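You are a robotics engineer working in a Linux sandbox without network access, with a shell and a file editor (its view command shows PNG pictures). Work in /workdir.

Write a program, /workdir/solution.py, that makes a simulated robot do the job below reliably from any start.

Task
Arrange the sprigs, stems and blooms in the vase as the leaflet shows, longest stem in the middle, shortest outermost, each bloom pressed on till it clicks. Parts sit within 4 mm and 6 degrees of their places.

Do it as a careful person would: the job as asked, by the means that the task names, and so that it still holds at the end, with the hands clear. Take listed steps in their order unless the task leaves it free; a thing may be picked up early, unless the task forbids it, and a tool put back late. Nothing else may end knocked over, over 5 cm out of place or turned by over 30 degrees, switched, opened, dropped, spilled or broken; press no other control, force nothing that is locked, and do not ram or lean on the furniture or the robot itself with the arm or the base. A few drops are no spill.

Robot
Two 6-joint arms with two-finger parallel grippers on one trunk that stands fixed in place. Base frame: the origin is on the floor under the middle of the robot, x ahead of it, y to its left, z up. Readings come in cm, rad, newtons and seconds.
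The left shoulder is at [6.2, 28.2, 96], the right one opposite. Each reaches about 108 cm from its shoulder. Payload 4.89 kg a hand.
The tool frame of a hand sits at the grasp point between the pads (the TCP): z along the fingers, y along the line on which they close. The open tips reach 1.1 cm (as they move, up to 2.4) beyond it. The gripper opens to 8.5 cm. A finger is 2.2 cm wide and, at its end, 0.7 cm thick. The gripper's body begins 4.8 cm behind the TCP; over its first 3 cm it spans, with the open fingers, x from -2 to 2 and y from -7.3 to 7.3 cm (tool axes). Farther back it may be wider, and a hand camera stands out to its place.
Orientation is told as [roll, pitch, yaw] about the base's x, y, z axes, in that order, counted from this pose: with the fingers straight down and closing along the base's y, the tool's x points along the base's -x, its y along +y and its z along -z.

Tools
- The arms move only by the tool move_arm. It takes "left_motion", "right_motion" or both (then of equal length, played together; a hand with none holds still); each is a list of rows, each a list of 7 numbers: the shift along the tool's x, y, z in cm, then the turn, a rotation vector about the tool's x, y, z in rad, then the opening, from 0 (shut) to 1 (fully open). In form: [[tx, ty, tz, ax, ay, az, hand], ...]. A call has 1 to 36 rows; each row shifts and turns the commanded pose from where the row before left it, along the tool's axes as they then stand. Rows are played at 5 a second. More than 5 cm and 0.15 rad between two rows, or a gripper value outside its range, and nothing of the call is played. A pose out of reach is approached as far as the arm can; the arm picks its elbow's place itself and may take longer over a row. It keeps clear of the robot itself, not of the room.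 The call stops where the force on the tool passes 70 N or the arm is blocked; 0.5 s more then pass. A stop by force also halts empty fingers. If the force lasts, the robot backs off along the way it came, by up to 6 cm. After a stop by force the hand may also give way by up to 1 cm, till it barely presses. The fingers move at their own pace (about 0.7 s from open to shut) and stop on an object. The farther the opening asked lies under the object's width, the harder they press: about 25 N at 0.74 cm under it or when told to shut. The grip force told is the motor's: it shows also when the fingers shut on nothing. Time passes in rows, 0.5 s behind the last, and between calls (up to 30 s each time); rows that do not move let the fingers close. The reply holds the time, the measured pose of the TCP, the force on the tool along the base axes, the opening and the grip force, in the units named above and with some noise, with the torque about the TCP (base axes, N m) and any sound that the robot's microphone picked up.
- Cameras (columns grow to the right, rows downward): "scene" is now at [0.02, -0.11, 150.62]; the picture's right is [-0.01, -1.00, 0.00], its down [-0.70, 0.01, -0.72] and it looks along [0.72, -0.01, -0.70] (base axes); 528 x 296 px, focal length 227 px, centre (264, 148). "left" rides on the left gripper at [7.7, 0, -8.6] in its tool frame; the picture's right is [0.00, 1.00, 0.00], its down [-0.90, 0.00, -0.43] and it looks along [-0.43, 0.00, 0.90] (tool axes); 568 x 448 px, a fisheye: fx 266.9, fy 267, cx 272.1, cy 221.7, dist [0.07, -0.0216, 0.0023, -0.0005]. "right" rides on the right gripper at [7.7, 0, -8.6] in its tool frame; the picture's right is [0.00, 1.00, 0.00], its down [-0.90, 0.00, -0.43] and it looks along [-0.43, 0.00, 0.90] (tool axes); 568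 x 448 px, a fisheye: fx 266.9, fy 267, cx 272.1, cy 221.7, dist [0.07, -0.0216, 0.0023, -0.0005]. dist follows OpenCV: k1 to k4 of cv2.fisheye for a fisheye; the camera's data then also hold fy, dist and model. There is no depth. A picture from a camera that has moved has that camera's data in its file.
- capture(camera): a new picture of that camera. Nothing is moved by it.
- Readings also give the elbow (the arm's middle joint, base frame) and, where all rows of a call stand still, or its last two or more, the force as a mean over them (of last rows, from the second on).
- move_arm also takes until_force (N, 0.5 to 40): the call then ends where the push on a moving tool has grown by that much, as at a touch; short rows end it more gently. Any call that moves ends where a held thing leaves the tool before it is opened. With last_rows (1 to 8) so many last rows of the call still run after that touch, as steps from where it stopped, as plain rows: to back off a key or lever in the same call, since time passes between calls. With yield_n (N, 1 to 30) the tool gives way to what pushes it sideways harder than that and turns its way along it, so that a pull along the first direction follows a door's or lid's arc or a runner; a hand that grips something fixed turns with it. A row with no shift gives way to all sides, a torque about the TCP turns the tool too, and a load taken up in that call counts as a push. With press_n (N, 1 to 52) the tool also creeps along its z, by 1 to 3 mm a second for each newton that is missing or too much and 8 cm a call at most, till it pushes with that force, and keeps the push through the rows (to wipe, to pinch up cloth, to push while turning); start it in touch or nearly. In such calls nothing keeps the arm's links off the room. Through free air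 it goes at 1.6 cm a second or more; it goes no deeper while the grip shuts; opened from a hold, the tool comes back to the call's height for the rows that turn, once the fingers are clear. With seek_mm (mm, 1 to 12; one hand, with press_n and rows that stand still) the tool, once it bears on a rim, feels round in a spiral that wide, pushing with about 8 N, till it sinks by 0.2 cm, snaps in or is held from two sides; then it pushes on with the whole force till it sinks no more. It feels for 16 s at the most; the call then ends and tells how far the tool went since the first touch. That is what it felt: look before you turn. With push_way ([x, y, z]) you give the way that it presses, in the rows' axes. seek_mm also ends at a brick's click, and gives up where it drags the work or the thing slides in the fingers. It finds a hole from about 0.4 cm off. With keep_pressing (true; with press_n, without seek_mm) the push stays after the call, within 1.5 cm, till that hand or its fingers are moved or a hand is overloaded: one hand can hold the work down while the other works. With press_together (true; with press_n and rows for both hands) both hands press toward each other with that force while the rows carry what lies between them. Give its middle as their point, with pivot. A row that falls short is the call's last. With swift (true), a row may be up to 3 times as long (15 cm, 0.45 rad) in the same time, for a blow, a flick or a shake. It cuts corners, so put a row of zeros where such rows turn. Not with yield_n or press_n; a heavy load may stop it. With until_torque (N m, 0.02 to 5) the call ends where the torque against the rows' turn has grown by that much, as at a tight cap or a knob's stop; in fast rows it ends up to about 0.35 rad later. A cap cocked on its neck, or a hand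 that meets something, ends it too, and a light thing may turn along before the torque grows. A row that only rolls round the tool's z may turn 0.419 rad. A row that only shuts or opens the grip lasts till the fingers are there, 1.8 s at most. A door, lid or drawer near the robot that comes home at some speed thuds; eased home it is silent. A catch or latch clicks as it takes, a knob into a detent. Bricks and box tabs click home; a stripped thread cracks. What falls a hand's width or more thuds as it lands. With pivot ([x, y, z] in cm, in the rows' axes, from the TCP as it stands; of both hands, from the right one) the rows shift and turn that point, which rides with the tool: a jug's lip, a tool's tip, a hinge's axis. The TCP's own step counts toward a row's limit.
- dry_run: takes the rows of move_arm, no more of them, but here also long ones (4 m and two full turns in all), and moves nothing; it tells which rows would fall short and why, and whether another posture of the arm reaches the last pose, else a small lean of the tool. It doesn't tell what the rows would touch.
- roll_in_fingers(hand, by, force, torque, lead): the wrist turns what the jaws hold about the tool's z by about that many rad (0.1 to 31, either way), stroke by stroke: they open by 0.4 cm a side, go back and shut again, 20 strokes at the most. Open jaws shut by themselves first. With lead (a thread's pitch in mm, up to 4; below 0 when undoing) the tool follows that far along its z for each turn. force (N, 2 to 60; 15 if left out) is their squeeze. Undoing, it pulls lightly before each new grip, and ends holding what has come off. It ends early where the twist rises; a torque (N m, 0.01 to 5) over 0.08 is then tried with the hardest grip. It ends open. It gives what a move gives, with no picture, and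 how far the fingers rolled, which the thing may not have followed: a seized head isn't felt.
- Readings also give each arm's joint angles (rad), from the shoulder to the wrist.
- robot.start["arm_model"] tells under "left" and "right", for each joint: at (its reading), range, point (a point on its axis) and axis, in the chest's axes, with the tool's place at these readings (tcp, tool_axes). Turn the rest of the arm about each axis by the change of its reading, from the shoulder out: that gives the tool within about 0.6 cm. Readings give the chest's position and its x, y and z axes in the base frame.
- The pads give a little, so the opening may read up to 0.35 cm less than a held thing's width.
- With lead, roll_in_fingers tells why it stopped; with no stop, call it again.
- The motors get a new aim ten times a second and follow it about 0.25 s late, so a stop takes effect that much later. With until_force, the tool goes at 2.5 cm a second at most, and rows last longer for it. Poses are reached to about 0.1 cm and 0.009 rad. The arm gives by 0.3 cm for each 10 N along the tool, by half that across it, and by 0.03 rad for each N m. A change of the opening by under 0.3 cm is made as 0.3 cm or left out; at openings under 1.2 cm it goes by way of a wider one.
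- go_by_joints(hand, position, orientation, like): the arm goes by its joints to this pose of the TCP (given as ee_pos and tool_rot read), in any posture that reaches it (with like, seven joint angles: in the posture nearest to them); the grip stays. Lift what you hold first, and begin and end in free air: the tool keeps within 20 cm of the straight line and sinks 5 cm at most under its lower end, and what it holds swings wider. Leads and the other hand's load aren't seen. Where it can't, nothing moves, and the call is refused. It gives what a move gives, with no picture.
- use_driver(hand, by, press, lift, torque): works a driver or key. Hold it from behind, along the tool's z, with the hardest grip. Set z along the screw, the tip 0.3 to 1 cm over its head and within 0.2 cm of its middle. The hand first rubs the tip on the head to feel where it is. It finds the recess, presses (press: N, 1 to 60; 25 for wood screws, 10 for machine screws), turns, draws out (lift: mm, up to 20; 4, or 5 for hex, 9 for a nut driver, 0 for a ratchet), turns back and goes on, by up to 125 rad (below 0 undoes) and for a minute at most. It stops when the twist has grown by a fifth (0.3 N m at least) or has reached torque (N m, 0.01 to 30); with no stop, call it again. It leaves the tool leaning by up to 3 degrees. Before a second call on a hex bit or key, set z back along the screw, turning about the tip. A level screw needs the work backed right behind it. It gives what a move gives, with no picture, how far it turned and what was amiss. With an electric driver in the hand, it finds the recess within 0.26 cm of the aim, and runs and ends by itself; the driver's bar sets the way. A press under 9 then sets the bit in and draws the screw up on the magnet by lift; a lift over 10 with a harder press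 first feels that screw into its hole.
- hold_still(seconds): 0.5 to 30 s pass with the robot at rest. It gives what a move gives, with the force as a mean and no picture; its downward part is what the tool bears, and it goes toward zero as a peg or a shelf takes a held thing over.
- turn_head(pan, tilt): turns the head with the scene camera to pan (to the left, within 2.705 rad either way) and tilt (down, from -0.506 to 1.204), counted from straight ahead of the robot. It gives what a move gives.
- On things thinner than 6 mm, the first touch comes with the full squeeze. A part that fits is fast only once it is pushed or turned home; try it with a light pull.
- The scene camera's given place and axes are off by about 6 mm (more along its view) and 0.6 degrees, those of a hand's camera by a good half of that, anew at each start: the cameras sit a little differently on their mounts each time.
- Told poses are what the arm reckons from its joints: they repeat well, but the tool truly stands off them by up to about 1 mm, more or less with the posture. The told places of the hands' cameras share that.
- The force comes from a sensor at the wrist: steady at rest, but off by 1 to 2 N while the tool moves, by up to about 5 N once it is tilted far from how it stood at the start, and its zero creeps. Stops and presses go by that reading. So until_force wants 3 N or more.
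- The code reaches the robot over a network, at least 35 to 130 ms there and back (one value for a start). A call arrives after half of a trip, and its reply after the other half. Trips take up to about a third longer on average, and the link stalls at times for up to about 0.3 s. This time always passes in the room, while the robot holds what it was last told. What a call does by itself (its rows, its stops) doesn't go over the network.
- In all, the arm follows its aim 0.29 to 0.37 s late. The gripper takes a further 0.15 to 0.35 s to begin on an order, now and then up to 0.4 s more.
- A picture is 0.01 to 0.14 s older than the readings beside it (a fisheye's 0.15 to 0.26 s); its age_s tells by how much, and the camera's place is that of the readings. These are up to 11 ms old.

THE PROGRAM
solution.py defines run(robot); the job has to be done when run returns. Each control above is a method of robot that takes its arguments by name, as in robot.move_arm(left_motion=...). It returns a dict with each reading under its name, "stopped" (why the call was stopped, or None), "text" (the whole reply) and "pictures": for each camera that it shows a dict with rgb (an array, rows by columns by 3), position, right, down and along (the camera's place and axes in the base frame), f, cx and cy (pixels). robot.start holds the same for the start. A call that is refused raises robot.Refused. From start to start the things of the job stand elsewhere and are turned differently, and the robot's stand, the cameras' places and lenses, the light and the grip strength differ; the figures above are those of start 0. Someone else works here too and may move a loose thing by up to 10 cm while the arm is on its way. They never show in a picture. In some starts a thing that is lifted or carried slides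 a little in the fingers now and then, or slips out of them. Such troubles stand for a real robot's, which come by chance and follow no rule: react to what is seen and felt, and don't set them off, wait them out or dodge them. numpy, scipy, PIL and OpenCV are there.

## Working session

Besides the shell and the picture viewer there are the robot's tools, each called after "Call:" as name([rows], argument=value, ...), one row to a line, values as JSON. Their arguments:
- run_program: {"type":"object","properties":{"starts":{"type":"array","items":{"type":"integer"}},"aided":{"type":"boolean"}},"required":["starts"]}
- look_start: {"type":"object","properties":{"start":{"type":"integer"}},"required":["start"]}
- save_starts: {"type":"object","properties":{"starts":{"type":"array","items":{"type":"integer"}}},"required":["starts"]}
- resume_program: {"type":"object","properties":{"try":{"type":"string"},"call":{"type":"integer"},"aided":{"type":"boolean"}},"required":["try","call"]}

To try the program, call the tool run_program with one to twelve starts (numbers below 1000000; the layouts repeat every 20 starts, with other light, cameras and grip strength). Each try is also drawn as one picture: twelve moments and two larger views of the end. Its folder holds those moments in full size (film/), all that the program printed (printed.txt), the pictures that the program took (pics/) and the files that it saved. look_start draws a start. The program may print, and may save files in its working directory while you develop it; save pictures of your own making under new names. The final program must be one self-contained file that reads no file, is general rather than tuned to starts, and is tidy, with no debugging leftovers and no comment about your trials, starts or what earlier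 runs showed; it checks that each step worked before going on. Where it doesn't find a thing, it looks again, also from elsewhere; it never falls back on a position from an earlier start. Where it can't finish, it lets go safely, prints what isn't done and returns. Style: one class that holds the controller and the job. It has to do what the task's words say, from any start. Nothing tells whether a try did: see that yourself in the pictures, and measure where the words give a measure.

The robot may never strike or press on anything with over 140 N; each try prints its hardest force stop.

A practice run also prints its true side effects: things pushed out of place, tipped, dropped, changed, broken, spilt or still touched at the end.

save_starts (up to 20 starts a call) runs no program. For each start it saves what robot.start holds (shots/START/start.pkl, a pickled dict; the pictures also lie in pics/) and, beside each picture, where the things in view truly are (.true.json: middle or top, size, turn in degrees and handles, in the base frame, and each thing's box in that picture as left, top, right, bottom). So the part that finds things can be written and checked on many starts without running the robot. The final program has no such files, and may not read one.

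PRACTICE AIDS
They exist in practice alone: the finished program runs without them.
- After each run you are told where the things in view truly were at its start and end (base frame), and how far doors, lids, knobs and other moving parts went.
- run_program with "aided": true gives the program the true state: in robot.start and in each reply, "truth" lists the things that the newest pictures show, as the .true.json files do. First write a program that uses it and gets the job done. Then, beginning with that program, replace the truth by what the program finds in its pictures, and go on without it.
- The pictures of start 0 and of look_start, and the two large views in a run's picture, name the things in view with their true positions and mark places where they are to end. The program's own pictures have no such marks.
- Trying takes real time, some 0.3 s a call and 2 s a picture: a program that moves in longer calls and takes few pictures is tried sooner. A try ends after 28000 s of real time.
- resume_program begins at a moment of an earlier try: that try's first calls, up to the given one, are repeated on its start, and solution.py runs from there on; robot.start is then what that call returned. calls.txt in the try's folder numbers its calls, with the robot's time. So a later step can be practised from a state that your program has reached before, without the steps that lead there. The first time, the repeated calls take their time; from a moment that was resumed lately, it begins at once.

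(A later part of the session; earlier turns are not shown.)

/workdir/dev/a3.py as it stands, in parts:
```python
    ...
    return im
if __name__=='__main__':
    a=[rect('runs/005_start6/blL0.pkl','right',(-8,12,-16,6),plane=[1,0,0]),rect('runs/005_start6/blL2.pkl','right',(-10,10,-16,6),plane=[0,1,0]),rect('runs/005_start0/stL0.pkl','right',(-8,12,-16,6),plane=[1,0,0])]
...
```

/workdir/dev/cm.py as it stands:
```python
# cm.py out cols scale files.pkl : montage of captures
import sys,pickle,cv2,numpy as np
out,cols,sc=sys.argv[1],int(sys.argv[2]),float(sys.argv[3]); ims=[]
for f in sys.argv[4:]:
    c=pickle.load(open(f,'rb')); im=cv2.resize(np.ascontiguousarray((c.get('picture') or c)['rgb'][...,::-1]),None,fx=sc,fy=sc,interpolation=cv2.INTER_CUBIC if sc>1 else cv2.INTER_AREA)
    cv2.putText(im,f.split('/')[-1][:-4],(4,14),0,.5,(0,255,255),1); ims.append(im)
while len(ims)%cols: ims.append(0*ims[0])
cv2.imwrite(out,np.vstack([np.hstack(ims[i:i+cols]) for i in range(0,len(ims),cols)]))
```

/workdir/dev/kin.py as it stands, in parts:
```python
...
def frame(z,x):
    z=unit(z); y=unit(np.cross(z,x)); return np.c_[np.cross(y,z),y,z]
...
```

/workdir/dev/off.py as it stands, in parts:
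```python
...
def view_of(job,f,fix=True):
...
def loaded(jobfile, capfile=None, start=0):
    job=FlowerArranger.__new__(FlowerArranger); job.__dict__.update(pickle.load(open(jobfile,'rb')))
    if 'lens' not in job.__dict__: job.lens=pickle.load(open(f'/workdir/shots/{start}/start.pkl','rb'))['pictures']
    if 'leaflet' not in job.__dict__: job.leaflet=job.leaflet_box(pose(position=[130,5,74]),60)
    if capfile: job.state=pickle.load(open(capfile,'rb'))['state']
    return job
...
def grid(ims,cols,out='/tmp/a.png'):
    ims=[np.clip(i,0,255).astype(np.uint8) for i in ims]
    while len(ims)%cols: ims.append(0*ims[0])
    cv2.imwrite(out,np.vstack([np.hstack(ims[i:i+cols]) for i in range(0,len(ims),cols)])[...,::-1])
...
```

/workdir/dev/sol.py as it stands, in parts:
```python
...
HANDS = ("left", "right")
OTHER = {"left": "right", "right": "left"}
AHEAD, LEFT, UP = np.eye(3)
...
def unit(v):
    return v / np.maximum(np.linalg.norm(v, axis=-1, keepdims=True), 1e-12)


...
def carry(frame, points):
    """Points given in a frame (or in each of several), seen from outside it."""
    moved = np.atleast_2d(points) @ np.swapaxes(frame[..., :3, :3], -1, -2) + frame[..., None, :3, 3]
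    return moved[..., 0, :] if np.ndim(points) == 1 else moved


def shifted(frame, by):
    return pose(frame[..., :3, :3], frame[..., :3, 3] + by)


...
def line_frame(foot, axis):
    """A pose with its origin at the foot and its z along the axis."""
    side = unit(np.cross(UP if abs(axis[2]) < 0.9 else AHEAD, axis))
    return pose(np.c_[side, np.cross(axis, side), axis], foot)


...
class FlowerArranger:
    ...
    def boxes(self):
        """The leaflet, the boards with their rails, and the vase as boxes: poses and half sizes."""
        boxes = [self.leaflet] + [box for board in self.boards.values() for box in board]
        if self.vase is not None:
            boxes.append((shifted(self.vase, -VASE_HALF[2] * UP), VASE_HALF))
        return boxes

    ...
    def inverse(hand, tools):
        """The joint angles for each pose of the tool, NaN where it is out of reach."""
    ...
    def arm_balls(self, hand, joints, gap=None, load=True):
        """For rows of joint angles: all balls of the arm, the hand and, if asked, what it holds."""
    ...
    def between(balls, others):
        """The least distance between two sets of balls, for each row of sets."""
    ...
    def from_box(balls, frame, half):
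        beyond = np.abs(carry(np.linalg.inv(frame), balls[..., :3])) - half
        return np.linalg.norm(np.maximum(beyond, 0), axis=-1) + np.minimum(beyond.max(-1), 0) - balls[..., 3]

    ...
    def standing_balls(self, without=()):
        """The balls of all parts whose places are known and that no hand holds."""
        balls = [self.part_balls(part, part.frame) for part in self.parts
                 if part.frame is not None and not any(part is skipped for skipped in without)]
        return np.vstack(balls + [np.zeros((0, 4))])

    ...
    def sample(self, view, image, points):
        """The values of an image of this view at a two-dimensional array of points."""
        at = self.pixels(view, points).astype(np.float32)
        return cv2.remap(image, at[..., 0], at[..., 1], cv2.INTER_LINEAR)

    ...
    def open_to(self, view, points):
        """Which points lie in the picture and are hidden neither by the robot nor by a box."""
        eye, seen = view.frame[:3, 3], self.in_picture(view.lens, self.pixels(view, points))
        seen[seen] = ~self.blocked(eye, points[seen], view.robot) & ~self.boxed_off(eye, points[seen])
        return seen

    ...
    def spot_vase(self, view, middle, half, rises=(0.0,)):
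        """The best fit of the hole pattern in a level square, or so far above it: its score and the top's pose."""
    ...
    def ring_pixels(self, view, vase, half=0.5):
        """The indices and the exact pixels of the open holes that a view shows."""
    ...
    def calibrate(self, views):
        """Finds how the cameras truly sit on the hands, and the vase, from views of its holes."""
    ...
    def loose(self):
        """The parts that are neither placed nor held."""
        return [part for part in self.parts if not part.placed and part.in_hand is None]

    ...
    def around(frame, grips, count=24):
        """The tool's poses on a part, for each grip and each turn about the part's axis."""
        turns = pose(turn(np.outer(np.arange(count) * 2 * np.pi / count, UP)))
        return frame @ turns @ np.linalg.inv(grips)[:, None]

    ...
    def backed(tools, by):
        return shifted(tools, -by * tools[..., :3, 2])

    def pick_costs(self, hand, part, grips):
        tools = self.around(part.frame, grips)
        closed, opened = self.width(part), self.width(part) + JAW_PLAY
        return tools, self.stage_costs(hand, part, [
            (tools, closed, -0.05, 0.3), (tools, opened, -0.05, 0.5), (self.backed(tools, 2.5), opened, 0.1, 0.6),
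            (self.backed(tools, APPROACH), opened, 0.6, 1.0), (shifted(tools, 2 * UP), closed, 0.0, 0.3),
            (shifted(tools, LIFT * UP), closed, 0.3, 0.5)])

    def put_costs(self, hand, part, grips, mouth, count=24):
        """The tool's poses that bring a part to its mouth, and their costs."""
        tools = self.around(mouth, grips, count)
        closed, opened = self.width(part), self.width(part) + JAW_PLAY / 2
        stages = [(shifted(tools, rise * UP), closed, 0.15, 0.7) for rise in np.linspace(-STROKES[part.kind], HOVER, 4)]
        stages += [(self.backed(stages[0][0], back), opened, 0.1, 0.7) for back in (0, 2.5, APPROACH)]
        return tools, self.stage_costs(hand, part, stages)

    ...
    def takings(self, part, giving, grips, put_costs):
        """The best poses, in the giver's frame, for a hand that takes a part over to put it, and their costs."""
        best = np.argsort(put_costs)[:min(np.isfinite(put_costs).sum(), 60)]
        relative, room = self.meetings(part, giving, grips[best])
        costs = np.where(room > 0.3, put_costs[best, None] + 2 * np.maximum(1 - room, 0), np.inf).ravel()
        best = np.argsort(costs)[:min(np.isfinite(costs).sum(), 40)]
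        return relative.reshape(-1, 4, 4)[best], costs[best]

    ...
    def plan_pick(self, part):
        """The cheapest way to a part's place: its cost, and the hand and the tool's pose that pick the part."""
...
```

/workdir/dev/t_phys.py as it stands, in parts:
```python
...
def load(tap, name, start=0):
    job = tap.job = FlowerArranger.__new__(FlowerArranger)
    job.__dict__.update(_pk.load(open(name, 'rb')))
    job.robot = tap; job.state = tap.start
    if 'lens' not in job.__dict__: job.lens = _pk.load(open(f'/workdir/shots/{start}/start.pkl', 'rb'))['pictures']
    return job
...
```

View /workdir/runs/017_start20/film.png

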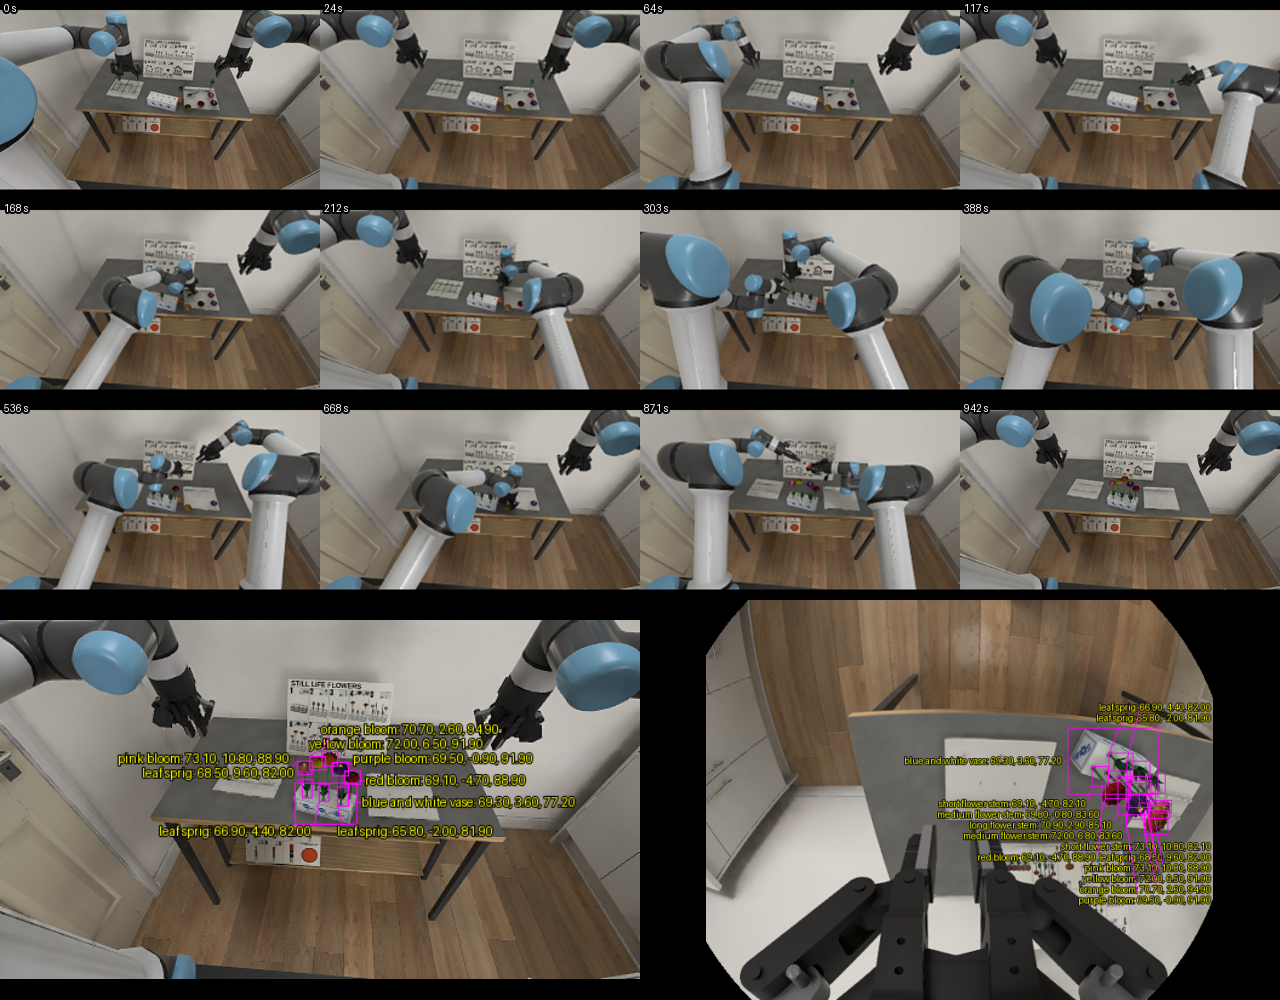

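```bash
cd /workdir; for s in 21 23 25 26; do echo == $s; grep -E "^(STEP|PLAN|HOVER|   LOST|   moved|   hand-over)" runs/017_start$s/log.txt | cut -c1-170 | uniq | tail -12; done
```

```text
== 21
STEP sprig 6 call 43 cpu 39
PLAN sprig [ 94.43 -26.02  74.91] [ 0.05 -0.02  1.  ] 1.162367247224551 right [ 93.47 -26.15  80.84] [ 0.67  0.02 -0.74]
HOVER right 0.46940539842774376
STEP sprig 5 call 62 cpu 43
PLAN sprig [ 95.07 -17.98  74.91] [-0.05 -0.04  1.  ] 1.2533273289136335 right [ 93.55 -18.56  80.69] [ 0.72  0.21 -0.66]
HOVER right 0.46727601989442025
STEP sprig 7 call 83 cpu 48
PLAN sprig [93.74 -5.21 74.38] [0.99 0.12 0.1 ] inf left [94.31 -4.1  74.44] [ 0.6  -0.8   0.05]
== 23
STEP sprig 6 call 43 cpu 37
PLAN sprig [ 90.15 -26.45  74.87] [ 0.04 -0.02  1.  ] 1.1921578838453877 right [ 89.11 -26.57  80.78] [ 0.68  0.01 -0.73]
HOVER right 0.45507148161433847
STEP sprig 5 call 62 cpu 41
PLAN sprig [ 93.06 -16.96  78.33] [-0.84  0.5  -0.2 ] 2.901056794191677 right [ 91.6  -16.09  80.18] [ 0.17 -0.1  -0.98]
HOVER right inf
   hand-over [-0.86  0.45  0.23 85.85 -9.39 92.21] None
HOVER left 0.8254823113692527
HOVER left 1.2052264910973747
STEP sprig 7 call 96 cpu 48
PLAN sprig [93.92 -5.53 74.3 ] [ 0.19 -0.98  0.09] inf left [95.08 -6.02 74.35] [-0.75 -0.66  0.04]
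== 25
PLAN sprig [ 90.99 -17.96  74.34] [-0.07  0.99  0.09] 3.35951016723567 right [ 90.65 -13.03  76.89] [ 0.01 -0.17 -0.99]
   moved pink [ 76.98 -27.54  74.75] 0.5454545454545454
PLAN sprig [ 90.99 -17.96  74.34] [-0.07  0.99  0.09] 3.3412379105393666 right [ 90.65 -13.03  76.89] [ 0.01 -0.17 -0.99]
   moved pink [ 77.01 -27.52  74.8 ] 0.6363636363636364
PLAN sprig [ 90.99 -17.96  74.34] [-0.07  0.99  0.09] 3.357219322881046 right [ 90.65 -13.03  76.89] [ 0.01 -0.17 -0.99]
   moved pink [ 77.   -27.53  74.75] 0.5
PLAN sprig [ 90.99 -17.96  74.34] [-0.07  0.99  0.09] 3.3216456629277946 right [ 90.65 -13.03  76.89] [ 0.01 -0.17 -0.99]
   moved pink [ 76.98 -27.53  74.76] 0.5
PLAN sprig [ 90.99 -17.96  74.34] [-0.07  0.99  0.09] 3.3572890618804525 right [ 90.65 -13.03  76.89] [ 0.01 -0.17 -0.99]
   moved pink [ 77.   -27.53  74.81] 0.5
PLAN sprig [ 90.99 -17.96  74.34] [-0.07  0.99  0.09] 3.340892370282626 right [ 90.65 -13.03  76.89] [ 0.01 -0.17 -0.99]
   moved pink [ 76.96 -27.56  74.78] 0.5
== 26
STEP sprig 6 call 127 cpu 48
PLAN sprig [ 85.1  -31.54  74.91] [ 0.04 -0.01  1.  ] 1.1655339258275959 right [ 84.29 -31.62  80.75] [ 0.85  0.01 -0.53]
HOVER right 0.6082852319755057
STEP sprig 5 call 149 cpu 52
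PLAN sprig [ 85.03 -23.5   74.9 ] [-0.04 -0.04  1.  ] 1.2045112926633799 left [ 83.9  -22.82  80.76] [ 0.53 -0.47 -0.71]
HOVER left 0.5473833387321617
STEP sprig 7 call 169 cpu 57
PLAN sprig [81.13 -9.76 74.3 ] [ 0.89 -0.4   0.23] inf left [82.17 -9.08 74.46] [ 0.09 -0.99  0.11]
```

```bash
cd /workdir && cat > dev/lean.py <<'E'
# lean.py rundir : placed parts' offsets from nominal over time (aided runs)
import sys,glob,pickle,numpy as np
np.set_printoptions(precision=2,suppress=True,linewidth=200)
H=np.array([[x,1.8] for x in(-8,-4,0,4,8)]+[[x,-2.2] for x in(-6,0,6)])
for d in sys.argv[1:]:
    vase=None; last={}; print(d)
    for f in sorted(glob.glob(d+'/c[0-9]*.pkl'),key=lambda f:int(f.split('/c')[-1][:-4])):
        T=pickle.load(open(f,'rb'))['truth'] or []
        for t in T:
            if 'vase' in t['name']: vase=t
        if vase is None: continue
        a=np.radians(vase['yaw']); R=np.array([[np.cos(a),-np.sin(a)],[np.sin(a),np.cos(a)]])
        for t in T:
            if 'vase' in t['name'] or 'board' in t['name'] or t['centre'][2]<81.5: continue
            p=(np.array(t['centre'][:2])-vase['centre'][:2])@R; h=np.linalg.norm(H-p,axis=1).argmin(); off=p-H[h]
            if np.linalg.norm(off)>1.5 or t['tilt']>10: continue
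            k=(h,t['name'][:10]); v=(f.split('/c')[-1][:-4],np.round(off,2).tolist(),t['centre'][2],t['tilt'])
            L=last.setdefault(k,[])
            if not L or np.linalg.norm(np.subtract(L[-1][1],v[1]))>.12 or abs(L[-1][2]-v[2])>.15 or abs(L[-1][3]-v[3])>.5: L.append(v)
    for k in sorted(last): print(k[0],k[1],*[f"| {a} {b} z{c} t{e}" for a,b,c,e in last[k][-4:]])
E
python3 dev/lean.py runs/017_start20 runs/017_start22; python3 -c "
import pickle,glob
print(pickle.load(open(sorted(glob.glob('/workdir/runs/017_start20/c4*.pkl'))[-1],'rb'))['truth'][:3])"
```

```text
runs/017_start20
0 pink bloom | 182 [-0.11, -0.14] z91.2 t0 | 194 [0.06, 0.01] z88.9 t0
0 short flow | 127 [-0.06, 0.08] z87.5 t1 | 138 [0.06, 0.01] z82.1 t0
1 medium flo | 239 [-0.03, 0.12] z89.1 t1 | 250 [-0.13, 0.1] z83.7 t2 | 308 [0.24, -0.12] z83.6 t2
1 yellow blo | 296 [0.09, 0.05] z94.4 t1 | 308 [0.43, -0.07] z91.9 t2 | 379 [0.5, 0.06] z91.9 t2
2 long flowe | 369 [-0.12, -0.18] z90.5 t0 | 379 [-0.05, -0.05] z85.2 t1 | 383 [-0.05, -0.05] z85.1 t0 | 414 [0.26, -0.07] z85.1 t2
2 orange blo | 402 [-0.11, 0.14] z97.3 t1 | 414 [0.6, -0.19] z94.9 t2
3 medium flo | 271 [-0.1, -0.13] z89.1 t0 | 285 [0.07, 0.01] z83.6 t0 | 348 [0.12, -0.18] z83.6 t2
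3 purple blo | 319 [0.07, 0.01] z94.3 t3 | 348 [0.29, -0.44] z91.9 t2
4 red bloom | 204 [-0.07, -0.09] z91.2 t1 | 218 [-0.0, 0.03] z88.9 t0 | 250 [0.07, 0.16] z88.9 t0
4 short flow | 159 [-0.1, 0.01] z87.6 t0 | 172 [-0.03, 0.13] z82.1 t0
5 leaf sprig | 075 [0.49, -0.42] z87.7 t1 | 086 [0.41, -0.13] z82.0 t3
6 leaf sprig | 052 [-0.47, -0.31] z87.5 t2 | 065 [-0.18, -0.23] z82.0 t2
7 leaf sprig | 096 [0.56, 0.13] z87.5 t1 | 106 [0.32, 0.27] z81.9 t0
runs/017_start22
0 pink bloom | 217 [-0.07, 0.12] z91.4 t0 | 232 [-0.05, 0.26] z88.9 t2
0 short flow | 162 [-0.04, -0.1] z87.6 t1 | 175 [-0.09, -0.02] z82.1 t0 | 232 [-0.07, 0.12] z82.2 t2
1 medium flo | 274 [0.05, -0.1] z89.4 t0 | 285 [0.05, -0.1] z83.6 t0 | 338 [0.16, -0.26] z83.6 t3
1 yellow blo | 327 [-0.01, -0.02] z94.6 t1 | 338 [0.34, -0.5] z91.9 t3 | 356 [0.48, -0.53] z91.9 t3
2 long flowe | 396 [0.07, -0.02] z90.6 t0 | 409 [0.01, 0.06] z85.2 t1 | 444 [-0.21, 0.02] z85.1 t2
2 orange blo | 430 [0.04, -0.16] z97.4 t1 | 444 [-0.63, 0.09] z94.9 t2
3 medium flo | 306 [0.04, -0.22] z89.2 t0 | 316 [0.01, -0.0] z83.6 t0 | 375 [0.03, 0.14] z83.6 t2
3 purple blo | 362 [0.01, -0.0] z94.4 t1 | 375 [-0.01, 0.36] z91.9 t2
4 red bloom | 243 [-0.04, -0.34] z91.3 t1 | 254 [0.38, -0.41] z88.9 t3
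4 short flow | 196 [0.01, -0.06] z87.5 t0 | 207 [0.01, -0.06] z82.1 t0 | 254 [0.07, -0.14] z82.1 t3
5 leaf sprig | 102 [0.36, -0.41] z87.6 t1 | 112 [-0.14, -0.41] z87.4 t1 | 122 [0.3, -0.33] z81.9 t2
6 leaf sprig | 072 [0.54, -0.25] z87.6 t2 | 082 [0.51, -0.03] z82.0 t3
7 leaf sprig | 132 [-0.19, 0.49] z87.8 t1 | 142 [-0.03, 0.11] z82.0 t3
[{'name': 'blue and white vase', 'centre': [69.3, 3.6, 77.2], 'size': [20.0, 7.6, 6.5], 'yaw': -105.0, 'tilt': 0, 'foot_top_z': [74.0, 80.5]}, {'name': 'short flower stem', 'centre': [69.1, -4.7, 82.1], 'size': [0.6, 0.5, 11.3], 'yaw': -147.0, 'tilt': 0, 'foot_top_z': [76.5, 87.8]}, {'name': 'medium flower stem', 'centre': [69.8, -0.8, 83.6], 'size': [0.6, 0.5, 14.3], 'yaw': -78.0, 'tilt': 2, 'foot_top_z': [76.5, 90.8]}]
```

```bash
cd /workdir && awk '/^STEP pink/,/^STEP red/' runs/017_start20/log.txt | cut -c1-250
```

```text
STEP pink 0 call 173 cpu 82
PLAN pink [ 77.7  -31.    74.83] [0. 0. 1.] 0.3464391273593178 right [ 77.7  -31.    78.63] [ 0.  0. -1.]
174 move t 413.4 {'right_motion': 1} | r [69.29, -4.63, 91.63] [0.003, 0.01, 0.004] F[1.3, -0.5, -0.8] gap 6.27 0.1  
175 move t 416.3 {'right_motion': 11} | r [77.68, -31.02, 84.12] [0.0, 0.003, 0.004] F[0.4, -0.4, -1.0] gap 6.27 0.0  
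176 capture right
177 move t 419.4 {'right_motion': 6, 'until_force': 7} | r [77.73, -31.02, 78.63] [0.0, 0.003, -0.005] F[0.8, -0.7, -0.7] gap 6.27 0.1  
178 move t 421.1 {'right_motion': 1} | r [77.73, -31.02, 78.64] [0.0, 0.003, -0.005] F[0.8, -0.4, -0.5] gap 4.83 25.8  
179 move t 422.7 {'right_motion': 5} | r [77.7, -31.02, 83.6] [0.0, 0.003, -0.005] F[0.5, -0.3, -1.5] gap 4.83 25.6  
HOVER right 0.2408289771874273
180 move t 425.8 {'right_motion': 12} | r [73.04, 10.97, 93.13] [-0.003, 0.0, 0.651] F[0.5, -0.6, -0.6] gap 4.83 25.8  
181 move t 430.7 {'left_motion': 20} | l [69.16, 17.44, 85.56] [1.248, 0.5, 2.499] F[0.3, 2.9, -1.3] gap 1.89 0.1  
182 capture left
183 move t 439.2 {'left_motion': 36} | l [60.29, 14.35, 101.17] [0.002, -1.087, -0.258] F[-1.2, 3.6, -1.4] gap 1.89 0.1  
184 move t 440.6 {'left_motion': 4} | l [64.05, 13.32, 93.06] [0.0, -1.088, -0.257] F[-0.6, 3.6, -1.0] gap 1.89 0.0  
185 capture left
   bloom -0.061 [2, 3] (np.float64(0.045), 29, array([ 0.  ,  0.  ,  0.  , -0.  ,  0.03]))
AIM 2 expected [-0.    0.    1.   73.06 10.95 89.31] seen [ 0.01 -0.04  1.   72.93 10.92 89.45] mouth [73.13 10.92 87.81] [-0.01 -0.01  1.   73.02 10.81 87.82]
186 move t 444.5 {'left_motion': 14} | l [56.52, 33.71, 113.37] [0.014, -0.199, 0.0] F[-0.2, -0.7, -0.1] gap 1.89 0.1  
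187 move t 445.3 {'right_motion': 1} | r [73.1, 10.9, 93.02] [-0.036, -0.002, 0.65] F[0.6, -0.1, 0.0] gap 4.83 26.3  
188 move t 446.6 {'right_motion': 3} | r [73.08, 10.92, 91.79] [-0.04, -0.009, 0.649] F[-0.1, 0.4, -0.2] gap 4.83 25.4  
189 move t 450.0 {'right_motion': 19, 'until_force': 3.3} | r [73.01, 10.92, 90.95] [-0.04, -0.007, 0.649] F[0.1, -0.1, 1.1] gap 4.83 25.6 stopped in row 15 (right hand): the force on the tool changed by as much as was asked; the commanded pose now l
   ENTER [0. 0. 0.] False 0.54
190 move t 451.2 {'right_motion': 3} | r [73.26, 11.06, 90.93] [-0.037, 0.011, 0.649] F[-0.1, 0.0, 1.1] gap 4.83 26.1  
191 move t 455.0 {'right_motion': 16, 'until_force': 19.0} | r [73.31, 11.08, 90.75] [-0.037, 0.005, 0.651] F[-0.4, 0.6, 1.6] gap 4.83 25.5 stopped in row 16 (right hand): the force on the tool changed by as much as was asked; the commanded pose now 
192 move t 456.2 {'right_motion': 1} | r [73.3, 11.04, 90.64] [-0.044, 0.011, 0.651] F[0.4, -0.8, 0.0] gap 5.57 0.0  
193 move t 457.8 {'right_motion': 5} | r [73.2, 11.21, 96.09] [-0.044, 0.011, 0.651] F[0.6, 0.0, -0.7] gap 5.57 0.0  
194 capture right
195 move t 459.2 {'right_motion': 1} | r [73.2, 11.2, 96.12] [-0.044, 0.011, 0.651] F[0.2, 0.2, -0.6] gap 1.95 0.0  
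   FINISH pink True 1.0
STEP red 4 call 195 cpu 85
```

```bash
cd /workdir && cat > dev/why.py <<'E'
# why.py rundir jobfile : why no plan for the next part
import sys; sys.path.insert(0,'/workdir/dev')
from off import *
d=sys.argv[1]; jf=sorted(glob.glob(d+'/job*.pkl'))[int(sys.argv[2]) if len(sys.argv)>2 else -1]
job=loaded(jf,sorted(glob.glob(d+'/c[0-9]*.pkl'))[-1])
part=next(p for p in job.parts if not p.placed)
part.frame=next(p.frame for p in job.loose() if p.name==part.name)
print(part.name,part.frame[:3,3],part.frame[:3,2],'leaflet',job.leaflet[0][:3,3])
print(job.plan_pick(part)[:2])
grips=part.grips
def desc(g):
    ax=g[:3,2]; h=-g[0,3]/ax[0] if abs(ax[0])>1e-6 else np.nan
    return f"h{h:.1f} s{np.degrees(np.arctan2(-ax[0],-ax[2])):.0f} d{g[2,3]+h*ax[2]:.1f}"
tools=job.around(part.frame,grips).reshape(-1,4,4)
for hand in HANDS:
    _,c=job.pick_costs(hand,part,grips)
    print(hand,'picks',[desc(grips[i])+f" {c[i].min():.1f} {len(job.takings(part,grips[i],grips,part.put_costs[OTHER[hand]])[1])}" for i in np.flatnonzero(np.isfinite(c.min(1)))])
    q=job.inverse(hand,tools); ok=np.isfinite(q[:,0]); print(hand,ok.sum())
    if ok.any():
        b=job.arm_balls(hand,q[ok],1.9,load=False)
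        t=(b[...,2]-74-b[...,3]).min(1)
        bx=[job.from_box(b,*x).min(1) for x in job.boxes()]
        pt=job.between(b,job.standing_balls([part]))
        allv=np.c_[t,np.transpose(bx),pt]
        o=np.argsort(-allv.min(1))[:4]
        for i in o: print(allv[i],tools[ok][i][:3,2],desc(grips[np.flatnonzero(ok)[i]//24]), 'lifted',np.isfinite(job.inverse(hand,shifted(tools[ok][i],5*UP))[0,0]),'backed',np.isfinite(job.inverse(hand,job.backed(tools[ok][i],5.5))[0,0]))
E
for s in 21 23 26; do echo == $s; python3 dev/why.py runs/017_start$s; done
```

```text
== 21
sprig [93.74 -5.21 74.38] [0.99 0.12 0.1 ] leaflet [125.36  -1.77  84.55]
(np.float64(inf), 'left')
left picks []
left 334
[-0.19 14.06 18.49 20.13 25.42 -0.41 -0.39 -0.1   2.01] [ 0.38 -0.21 -0.9 ] h3.2 s105 d2.1 lifted True backed True
[-0.19 13.12 18.49 20.13 25.42 -0.41 -0.39 -0.1   2.01] [ 0.38 -0.21 -0.9 ] h3.2 s-105 d2.1 lifted True backed True
[-0.5  12.89 18.23 19.89 25.19 -0.58 -0.45 -0.42  1.73] [ 0.38 -0.21 -0.9 ] h3.2 s-105 d1.8 lifted True backed True
[-0.5  13.91 18.23 19.89 25.19 -0.58 -0.45 -0.42  1.73] [ 0.38 -0.21 -0.9 ] h3.2 s105 d1.8 lifted True backed True
right picks []
right 398
[ 0.34 12.03 28.23 29.18 31.8  -0.16 -0.33  2.53  4.13] [ 0.35  0.04 -0.94] h5.2 s105 d2.1 lifted True backed True
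[ 0.02 11.89 28.14 29.09 31.69 -0.22 -0.36  2.42  3.9 ] [ 0.35  0.04 -0.94] h5.2 s105 d1.8 lifted True backed True
[-0.19 14.06 25.47 26.68 29.87 -0.41 -0.39 -0.1   3.84] [ 0.38 -0.21 -0.9 ] h3.2 s105 d2.1 lifted True backed True
[-0.19 13.12 25.47 26.68 29.87 -0.41 -0.39 -0.1   6.12] [ 0.38 -0.21 -0.9 ] h3.2 s-105 d2.1 lifted True backed True
== 23
sprig [93.92 -5.53 74.3 ] [ 0.19 -0.98  0.09] leaflet [119.31  10.36  84.52]
(np.float64(inf), 'left')
left picks []
left 406
[-0.31 10.87 11.99 11.4  15.14 -0.66 -0.65  3.45 -0.5 ] [ 0.33 -0.51 -0.79] h5.2 s-120 d2.1 lifted True backed True
[-0.31 10.87 11.99 11.4  15.14 -0.66 -0.65  3.11 -0.5 ] [ 0.33 -0.51 -0.79] h5.2 s120 d2.1 lifted True backed True
[-0.3  11.14 17.3  16.6  19.48 -0.64 -0.69  7.07  3.16] [ 0.31 -0.28 -0.91] h3.2 s-105 d2.1 lifted True backed True
[-0.3  11.14 17.3  16.6  19.48 -0.64 -0.69  2.57  3.15] [ 0.31 -0.28 -0.91] h3.2 s105 d2.1 lifted True backed True
right picks []
right 1234
[ 0.06 10.9  26.12 26.25 26.26 -0.36 -0.19  7.13  4.19] [ 0.27 -0.03 -0.96] h5.2 s90 d2.1 lifted True backed True
[ 0.06 10.9  30.96 31.23 31.05 -0.36 -0.19 11.48  4.19] [ 0.27 -0.03 -0.96] h5.2 s-90 d2.1 lifted True backed True
[ 0.   10.81 34.17 34.47 34.22 -0.4  -0.01 14.3   4.14] [ 0.21  0.22 -0.95] h5.2 s-75 d2.1 lifted True backed True
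[ 0.   10.81 29.91 29.98 29.97 -0.4  -0.01 10.45  4.14] [ 0.21  0.22 -0.95] h5.2 s75 d2.1 lifted True backed True
== 26
sprig [81.13 -9.76 74.3 ] [ 0.89 -0.4   0.23] leaflet [115.11  -4.55  84.56]
(np.float64(inf), 'left')
left picks []
left 529
[ 0.36 15.58 23.55 23.55 26.69 -0.44  0.43  2.71  0.73] [ 0.21 -0.09 -0.97] h2.2 s90 d2.1 lifted True backed True
[ 0.16 16.42 23.18 23.33 26.67 -0.45  1.24  2.26 -0.09] [ 0.21 -0.09 -0.97] h1.3 s90 d2.1 lifted True backed True
[-0.08 14.49 20.17 19.4  22.01 -0.32 -0.46  1.12 -0.43] [ 0.09 -0.32 -0.94] h3.2 s90 d1.8 lifted True backed True
[ 0.58 14.65 23.99 23.83 26.73 -0.32 -0.46  3.23  1.68] [ 0.21 -0.09 -0.97] h3.2 s90 d2.1 lifted True backed True
right picks []
right 1503
[ 0.18  8.2  29.14 29.26 29.87 -0.07  0.28  2.82  1.24] [-0.14 -0.21 -0.97] h2.2 s-75 d2.1 lifted True backed True
[-0.18 12.44 27.16 27.3  28.67 -0.2   1.3   0.98  0.11] [ 0.09 -0.32 -0.94] h1.3 s-90 d2.1 lifted True backed True
[ 0.02 11.7  27.67 27.79 28.94 -0.2   0.47  1.46  0.94] [ 0.09 -0.32 -0.94] h2.2 s-90 d2.1 lifted True backed True
[-0.03  8.94 28.62 28.74 29.53 -0.27  1.14  2.32  0.49] [-0.14 -0.21 -0.97] h1.3 s-75 d2.1 lifted True backed True
```

```bash
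cd /workdir && cat > dev/near.py <<'E'
# near.py out rundir x y z [n] : crops of the nearest views around a point, boxes drawn
import sys; sys.path.insert(0,'/workdir/dev')
from off import *
def crops(d,p,n=3,half=9):
    job=loaded(sorted(glob.glob(d+'/job*.pkl'))[-1]); out=[]
    vs=[]
    for f in sorted(glob.glob(d+'/c[0-9]*.pkl')):
        c=pickle.load(open(f,'rb'))['picture']; r=p-c['position']
        if unit(r)@c['along']>0.75: vs.append((np.linalg.norm(r),f))
    for _,f in sorted(vs):
        v=view_of(job,f,fix=False)
        if not job.open_to(v,p[None])[0]: continue
        F=line_frame(p,unit(p-v.frame[:3,3])); g=np.linspace(-half,half,420); X,Y=np.meshgrid(g,g)
        pts=carry(F,np.stack([-X,-Y,0*X],-1).reshape(-1,3)).reshape(420,420,3)
        im=np.clip(job.sample(v,v.rgb,pts)*1.2,0,255).astype(np.uint8).copy()
        def px(q):
            e=v.frame[:3,3]; r=q-e; q=e+r*(((p-e)@F[:3,2])/(r@F[:3,2]))[:,None]; l=carry(np.linalg.inv(F),q)[:,:2]
            return np.int32((half-l)/(2*half)*419)
        for fr,h in job.boxes()[1:]:
            c=carry(fr,h*np.array([[1,1,1],[1,-1,1],[-1,-1,1],[-1,1,1]])); cv2.polylines(im,[px(c)],True,(255,0,0),1)
        cv2.putText(im,f[-7:-4],(3,15),0,.5,(255,255,0)); out.append(im)
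        if len(out)==n: break
    return out+[np.zeros((420,420,3),np.uint8)]*(n-len(out))
if __name__=='__main__':
    a=sys.argv[1:]; ims=[]
    while a: ims+=crops(a[0],np.array(a[1:4],float)); a=a[4:]
    grid(ims,3)
E
python3 dev/near.py runs/017_start21 97 -5 75.5 runs/017_start23 95 -9 75.5 runs/017_start26 84 -11 75.5
```

```text
(no output)
```

View /tmp/a.png

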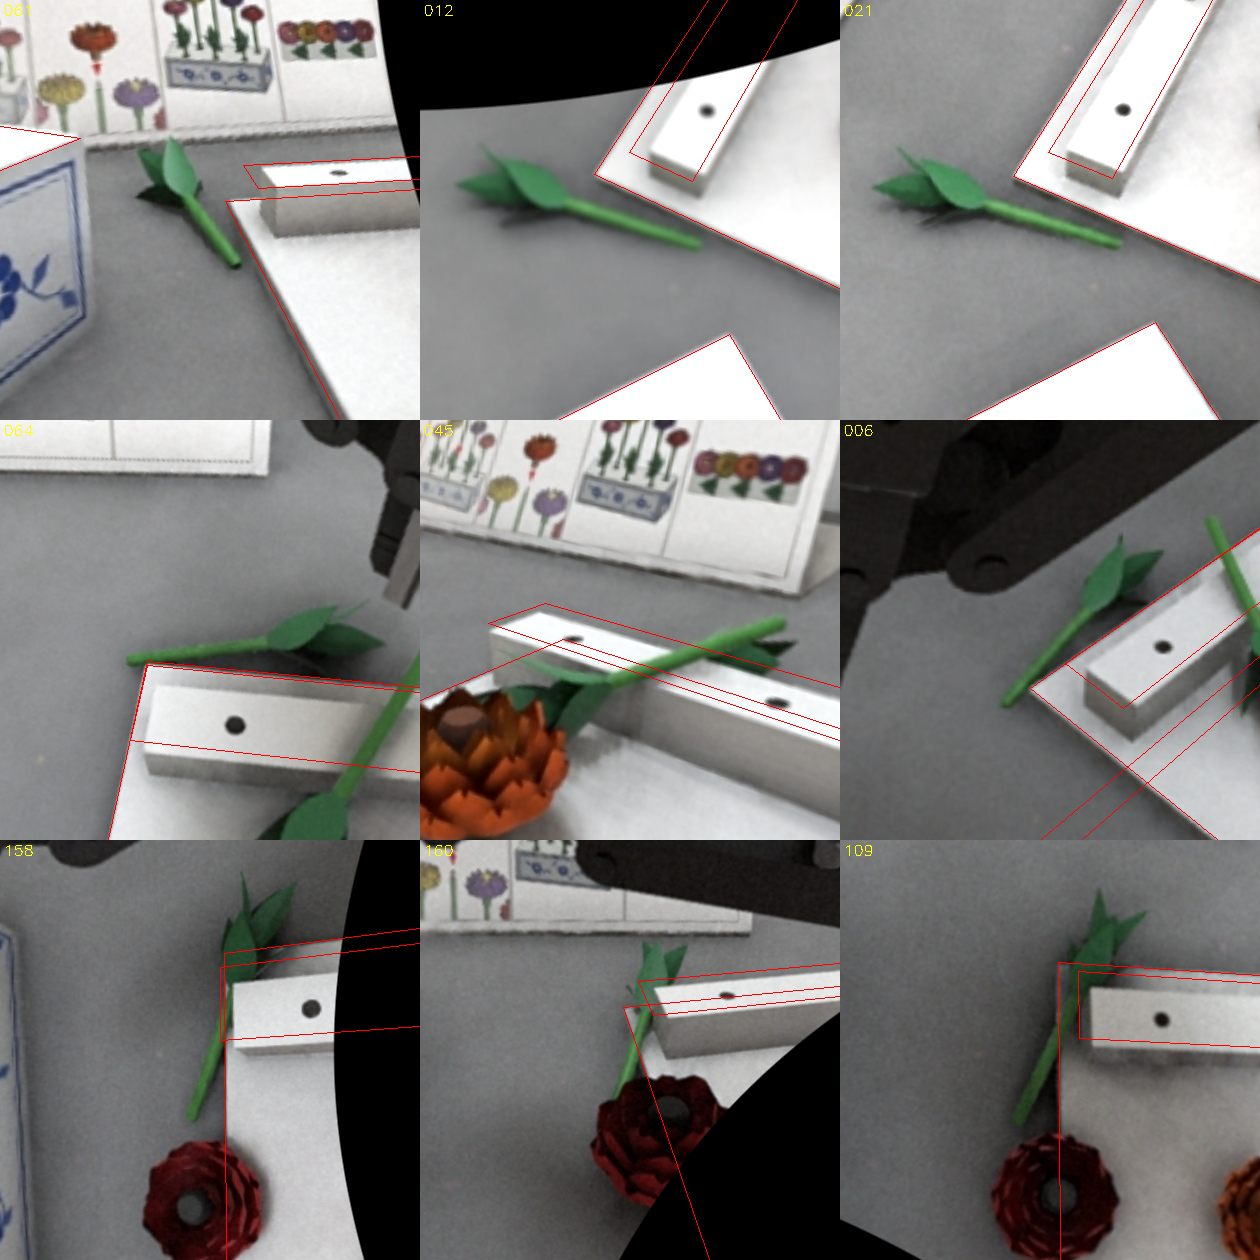

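```bash
cd /workdir && for s in 26 22; do echo == $s; awk '/^STEP/{exit} {print}' runs/017_start$s/log.txt | grep -vE " move t|^    (True|False)|^rod|^   \S*\s*[0-9.]+ [0-9. ]*\]|^ [0-9. ]+" | cut -c1-200 | awk '/capture/{c=$1; next} {print c, $0}' | grep -vE "edges|bloom " | tail -42; done
```

```text
== 26
== 22
```

```bash
cd /workdir && for s in 26 22; do echo == $s; awk '/^STEP/{exit} /capture/{c=$1; next} /found|moved|pin /{print c, $0}' runs/017_start$s/log.txt | cut -c1-210 | sed 's/array//g; s/np.float64//g' | tail -36; done
```

```text
== 26
127    found pink [ 77.08 -27.44  74.8 ] [-0.   -0.06  1.  ] (([ 77.08, -27.44,  74.8 ]), ([-0.  , -0.06,  1.  ]), (0.9583333333333334))
127    found red [ 77.94 -11.06  73.92] [-0.06  0.01  1.  ] (([ 77.94, -11.06,  73.92]), ([-0.06,  0.01,  1.  ]), (1.0))
127    found yellow [ 69.84 -19.79  74.76] [0.   0.03 1.  ] (([ 69.84, -19.79,  74.76]), ([0.  , 0.03, 1.  ]), (1.0))
127    found purple [ 68.02 -36.81  73.88] [-0.05 -0.1   0.99] (([ 68.02, -36.81,  73.88]), ([-0.05, -0.1 ,  0.99]), (1.0))
127    found orange [ 77.1  -19.76  74.84] [-0.02  0.08  1.  ] (([ 77.1 , -19.76,  74.84]), ([-0.02,  0.08,  1.  ]), (1.0))
127    pin medium [0.06 6.71]
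127    found medium [87.48 48.01 76.4 ] [-0.99 -0.16 -0.  ] (([74.23, 45.9 , 76.38]), ([0.99, 0.16, 0.  ]), (1.0))
127    pin long [5.99 0.1 ]
127    found long [74.11 36.77 76.48] [ 0.99  0.16 -0.  ] (([74.13, 36.77, 76.47]), ([ 0.99,  0.16, -0.  ]), (0.9935897435897436))
127    found sprig [81.19 -9.79 74.31] [ 0.89 -0.39  0.22] (([81.13, -9.76, 74.3 ]), ([ 0.89, -0.4 ,  0.23]), (1.0))
127    found sprig [ 85.18 -31.57  74.91] [0.02 0.   1.  ] (([ 85.1 , -31.54,  74.91]), ([ 0.04, -0.01,  1.  ]), (1.0))
127    pin short [0.1  6.57]
127    found short [86.67 43.34 76.44] [-0.99 -0.16 -0.  ] (([76.42, 41.69, 76.42]), ([ 0.99,  0.16, -0.  ]), (0.98989898989899))
127    found sprig [ 84.92 -23.26  74.91] [ 0.   -0.11  0.99] (([ 85.03, -23.5 ,  74.9 ]), ([-0.04, -0.04,  1.  ]), (1.0))
127    pin medium [0.56 6.5 ]
127    found medium [90.17 30.26 76.45] [-0.99 -0.16 -0.  ] (([77.01, 28.12, 76.44]), ([0.99, 0.16, 0.  ]), (1.0))
127    pin short [6.72 0.21]
127    found short [77.77 32.8  76.46] [0.99 0.16 0.  ] (([77.78, 32.79, 76.43]), ([0.99, 0.16, 0.  ]), (1.0))
== 22
44    found pink [ 81.01 -21.89  74.75] [-0.02 -0.06  1.  ] (([ 81.01, -21.89,  74.75]), ([-0.02, -0.06,  1.  ]), (1.0))
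44    found red [81.63 -6.86 74.76] [0.06 0.09 0.99] (([81.63, -6.86, 74.76]), ([0.06, 0.09, 0.99]), (0.9785714285714285))
44    found yellow [ 72.93 -12.35  74.69] [-0.02  0.01  1.  ] (([ 72.93, -12.35,  74.69]), ([-0.02,  0.01,  1.  ]), (0.9629629629629629))
44    found orange [ 81.17 -14.24  74.79] [0.01 0.08 1.  ] (([ 81.17, -14.24,  74.79]), ([0.01, 0.08, 1.  ]), (0.9821428571428571))
44    pin long [4.19 0.62]
44    found long [78.75 42.13 76.4 ] [ 0.98 -0.19 -0.  ] (([78.82, 42.11, 76.39]), ([ 0.98, -0.19,  0.  ]), (1.0))
44    pin medium [5.6  0.34]
44    found medium [82.02 50.68 76.35] [ 0.98 -0.19  0.  ] (([81.99, 50.68, 76.36]), ([ 0.98, -0.19,  0.  ]), (1.0))
44    found sprig [99.91  1.41 74.08] [-0.61  0.78  0.12] (([99.87,  1.42, 74.1 ]), ([-0.6 ,  0.79,  0.09]), (0.9915254237288136))
44    found sprig [ 89.   -18.3   74.82] [-0.04 -0.05  1.  ] (([ 89.03, -18.36,  74.82]), ([-0.04, -0.03,  1.  ]), (1.0))
44    found sprig [ 93.15 -26.1   78.69] [-0.97 -0.01 -0.22] (([ 93.17, -26.09,  78.72]), ([-0.97, -0.01, -0.22]), (0.9878048780487805))
44    pin medium [0.23 4.6 ]
44    found medium [91.91 30.45 76.4 ] [-0.98  0.19 -0.  ] (([78.66, 32.96, 76.33]), ([ 0.98, -0.19,  0.  ]), (1.0))
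44    pin short [5.59 0.22]
44    found short [82.71 45.97 76.38] [ 0.98 -0.19 -0.  ] (([82.65, 45.98, 76.37]), ([ 0.98, -0.19,  0.  ]), (1.0))
44    pin short [0.25 6.03]
44    found short [91.26 35.17 76.4 ] [-0.98  0.18 -0.01] (([80.95, 37.11, 76.31]), ([ 0.98, -0.19,  0.01]), (1.0))
51    moved orange [ 81.19 -14.04  74.79] 0.0
51    found orange [ 81.18 -14.2   74.8 ] [0.   0.06 1.  ] (([ 81.18, -14.2 ,  74.8 ]), ([0.  , 0.06, 1.  ]), (0.8870967741935484))
64    found purple [ 72.71 -23.57  74.66] [-0.   -0.13  0.99] (([ 72.71, -23.57,  74.66]), ([-0.  , -0.13,  0.99]), (0.9139784946236559))
```

```bash
cd /workdir && awk '/^STEP/{exit} /capture/{c=c" "$1 substr($3,1,1); next} /edges/{print c, $0; c=""}' runs/017_start26/log.txt | cut -c1-210; python3 dev/cm.py /tmp/a.png 4 0.55 $(ls runs/017_start26/c0*.pkl | head -16)
```

```text
 4l 6l 8l 10l 12l 15r 17r 19r 21r 23r 26l 28l 30l 32l 34l 37r 39r 41r 43r 45r 48l 50l 52l 54l 56l 59r 61r 63r 65r 67l 70l 72l 74l 76l 79r 81r 83r 85r 87r 89r 91r 93r 95r 98l 100l 102l 104l 107r 109r 112l 114l  
    edges 0.6 [ 77.5  -23.5   74.91]
    edges 0.62 [102.    -2.    74.21]
 116l 118l 120l 123r 125r 127r    edges 0.78 [82.5  38.   74.91]
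    edges 0.63 [ 77.5  -23.5   74.91]
```

View /tmp/a.png

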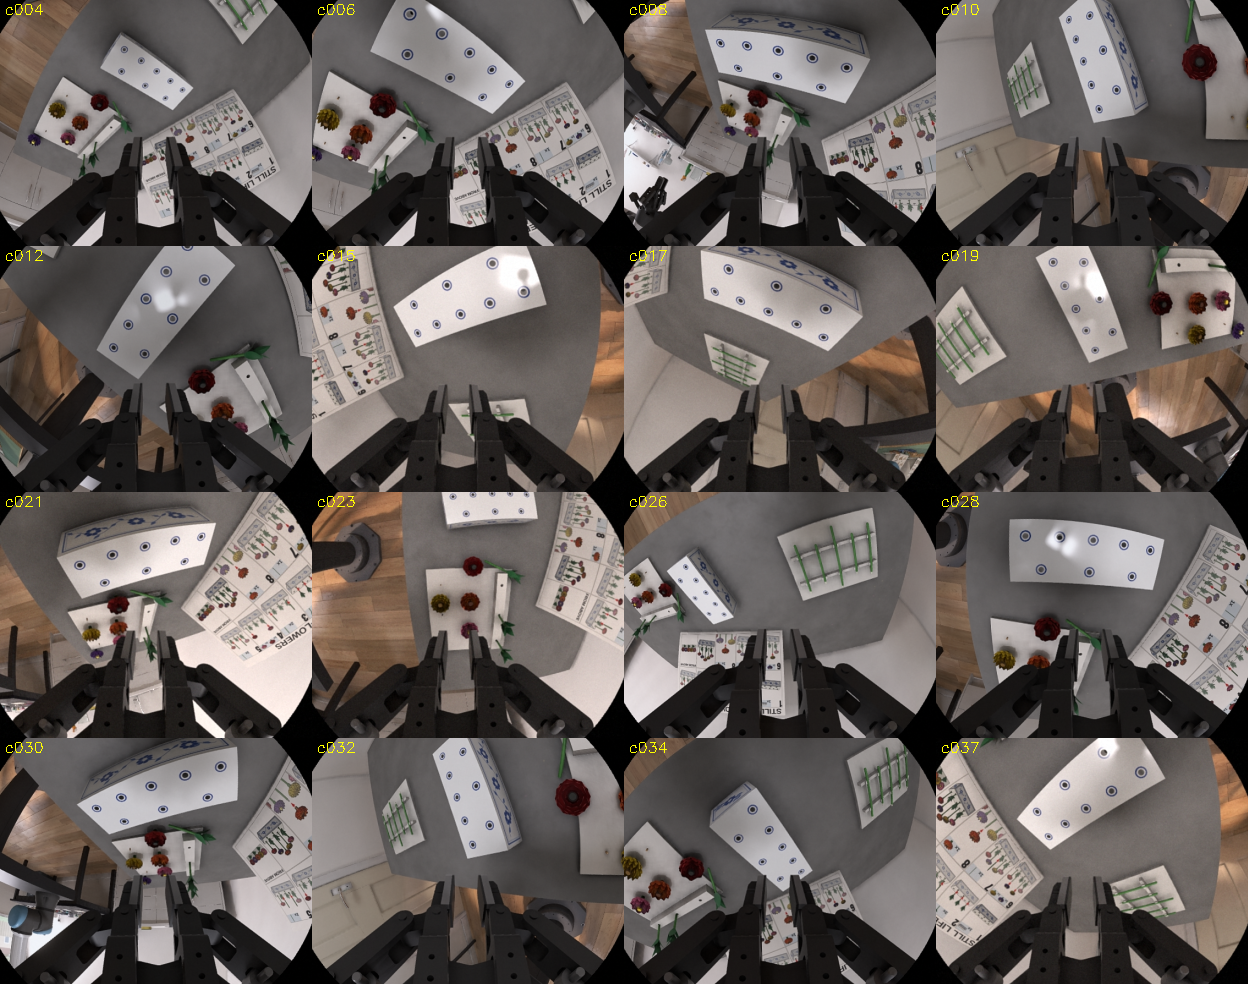

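```bash
cd /workdir && cat > /tmp/q2.py <<'E'
import sys; sys.path.insert(0,'/workdir/dev')
from off import *
d='/workdir/runs/017_start26'
job=loaded(d+'/job127.pkl'); good=job.lens_fix; print(job.vase[:3,3])
for ids in ([6,8,10,12,15,17,19,21],[28,30,32,34,37,39,41,43]):
    job.lens_fix={h:np.eye(4) for h in HANDS}; job.boards={}
    vs=[view_of(job,f'{d}/c{i:03d}.pkl',fix=False) for i in ids]
    job.vase=vs[0].vase; print('rough',job.vase[:3,3])
    for v in vs:
        score,vase=job.spot_vase(v,job.vase[:3,3],13,np.arange(-1.5,1.6,.3))
        idx,px=job.ring_pixels(v,vase) if vase is not None else ([],0)
        print(v.file[-8:],v.hand,round(score,2),vase[:3,3] if vase is not None else None,idx)
    print(job.calibrate(vs))
E
python3 /tmp/q2.py
```

```text
[81.23  3.17 80.51]
rough [81.03  3.78 80.7 ]
c006.pkl left 5.94 [80.94  3.86 81.  ] [np.int64(0), np.int64(1), np.int64(2), np.int64(3), np.int64(4), np.int64(5), np.int64(6), np.int64(7)]
c008.pkl left 6.73 [81.49  3.96 80.4 ] []
c010.pkl left 6.62 [81.53  2.41 80.7 ] [np.int64(0), np.int64(1), np.int64(2), np.int64(3), np.int64(4), np.int64(5), np.int64(6), np.int64(7)]
c012.pkl left 5.2 [81.94  3.22 81.  ] [np.int64(0), np.int64(1), np.int64(2), np.int64(3), np.int64(5), np.int64(6), np.int64(7)]
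c015.pkl right 6.45 [81.46  2.86 81.  ] [np.int64(1), np.int64(2), np.int64(3), np.int64(4), np.int64(5), np.int64(6), np.int64(7)]
c017.pkl right 6.7 [81.58  3.08 80.7 ] [np.int64(0), np.int64(1), np.int64(2), np.int64(3), np.int64(4), np.int64(5), np.int64(6), np.int64(7)]
c019.pkl right 6.45 [81.45  3.61 80.4 ] []
c021.pkl right 7.06 [80.77  3.28 80.4 ] []
False
rough [80.76  3.41 80.7 ]
c028.pkl left 5.32 [81.47  3.82 81.  ] [np.int64(0), np.int64(2), np.int64(3), np.int64(4), np.int64(5), np.int64(6), np.int64(7)]
c030.pkl left 6.35 [81.78  3.88 80.7 ] [np.int64(0), np.int64(1), np.int64(2), np.int64(3), np.int64(4), np.int64(5), np.int64(6), np.int64(7)]
c032.pkl left 6.6 [81.66  2.42 80.7 ] [np.int64(0), np.int64(1), np.int64(2), np.int64(3), np.int64(4), np.int64(5), np.int64(6), np.int64(7)]
c034.pkl left 6.51 [81.04  3.67 80.7 ] [np.int64(0), np.int64(1), np.int64(2), np.int64(3), np.int64(4), np.int64(5), np.int64(6), np.int64(7)]
c037.pkl right 6.33 [81.5   2.82 80.7 ] [np.int64(0), np.int64(1), np.int64(2), np.int64(3), np.int64(4), np.int64(6), np.int64(7)]
c039.pkl right 7.04 [81.71  3.33 80.4 ] []
c041.pkl right 6.79 [81.46  3.63 80.4 ] []
c043.pkl right 6.16 [81.33  3.56 80.7 ] [np.int64(0), np.int64(1), np.int64(2), np.int64(3), np.int64(4), np.int64(6), np.int64(7)]
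False
```

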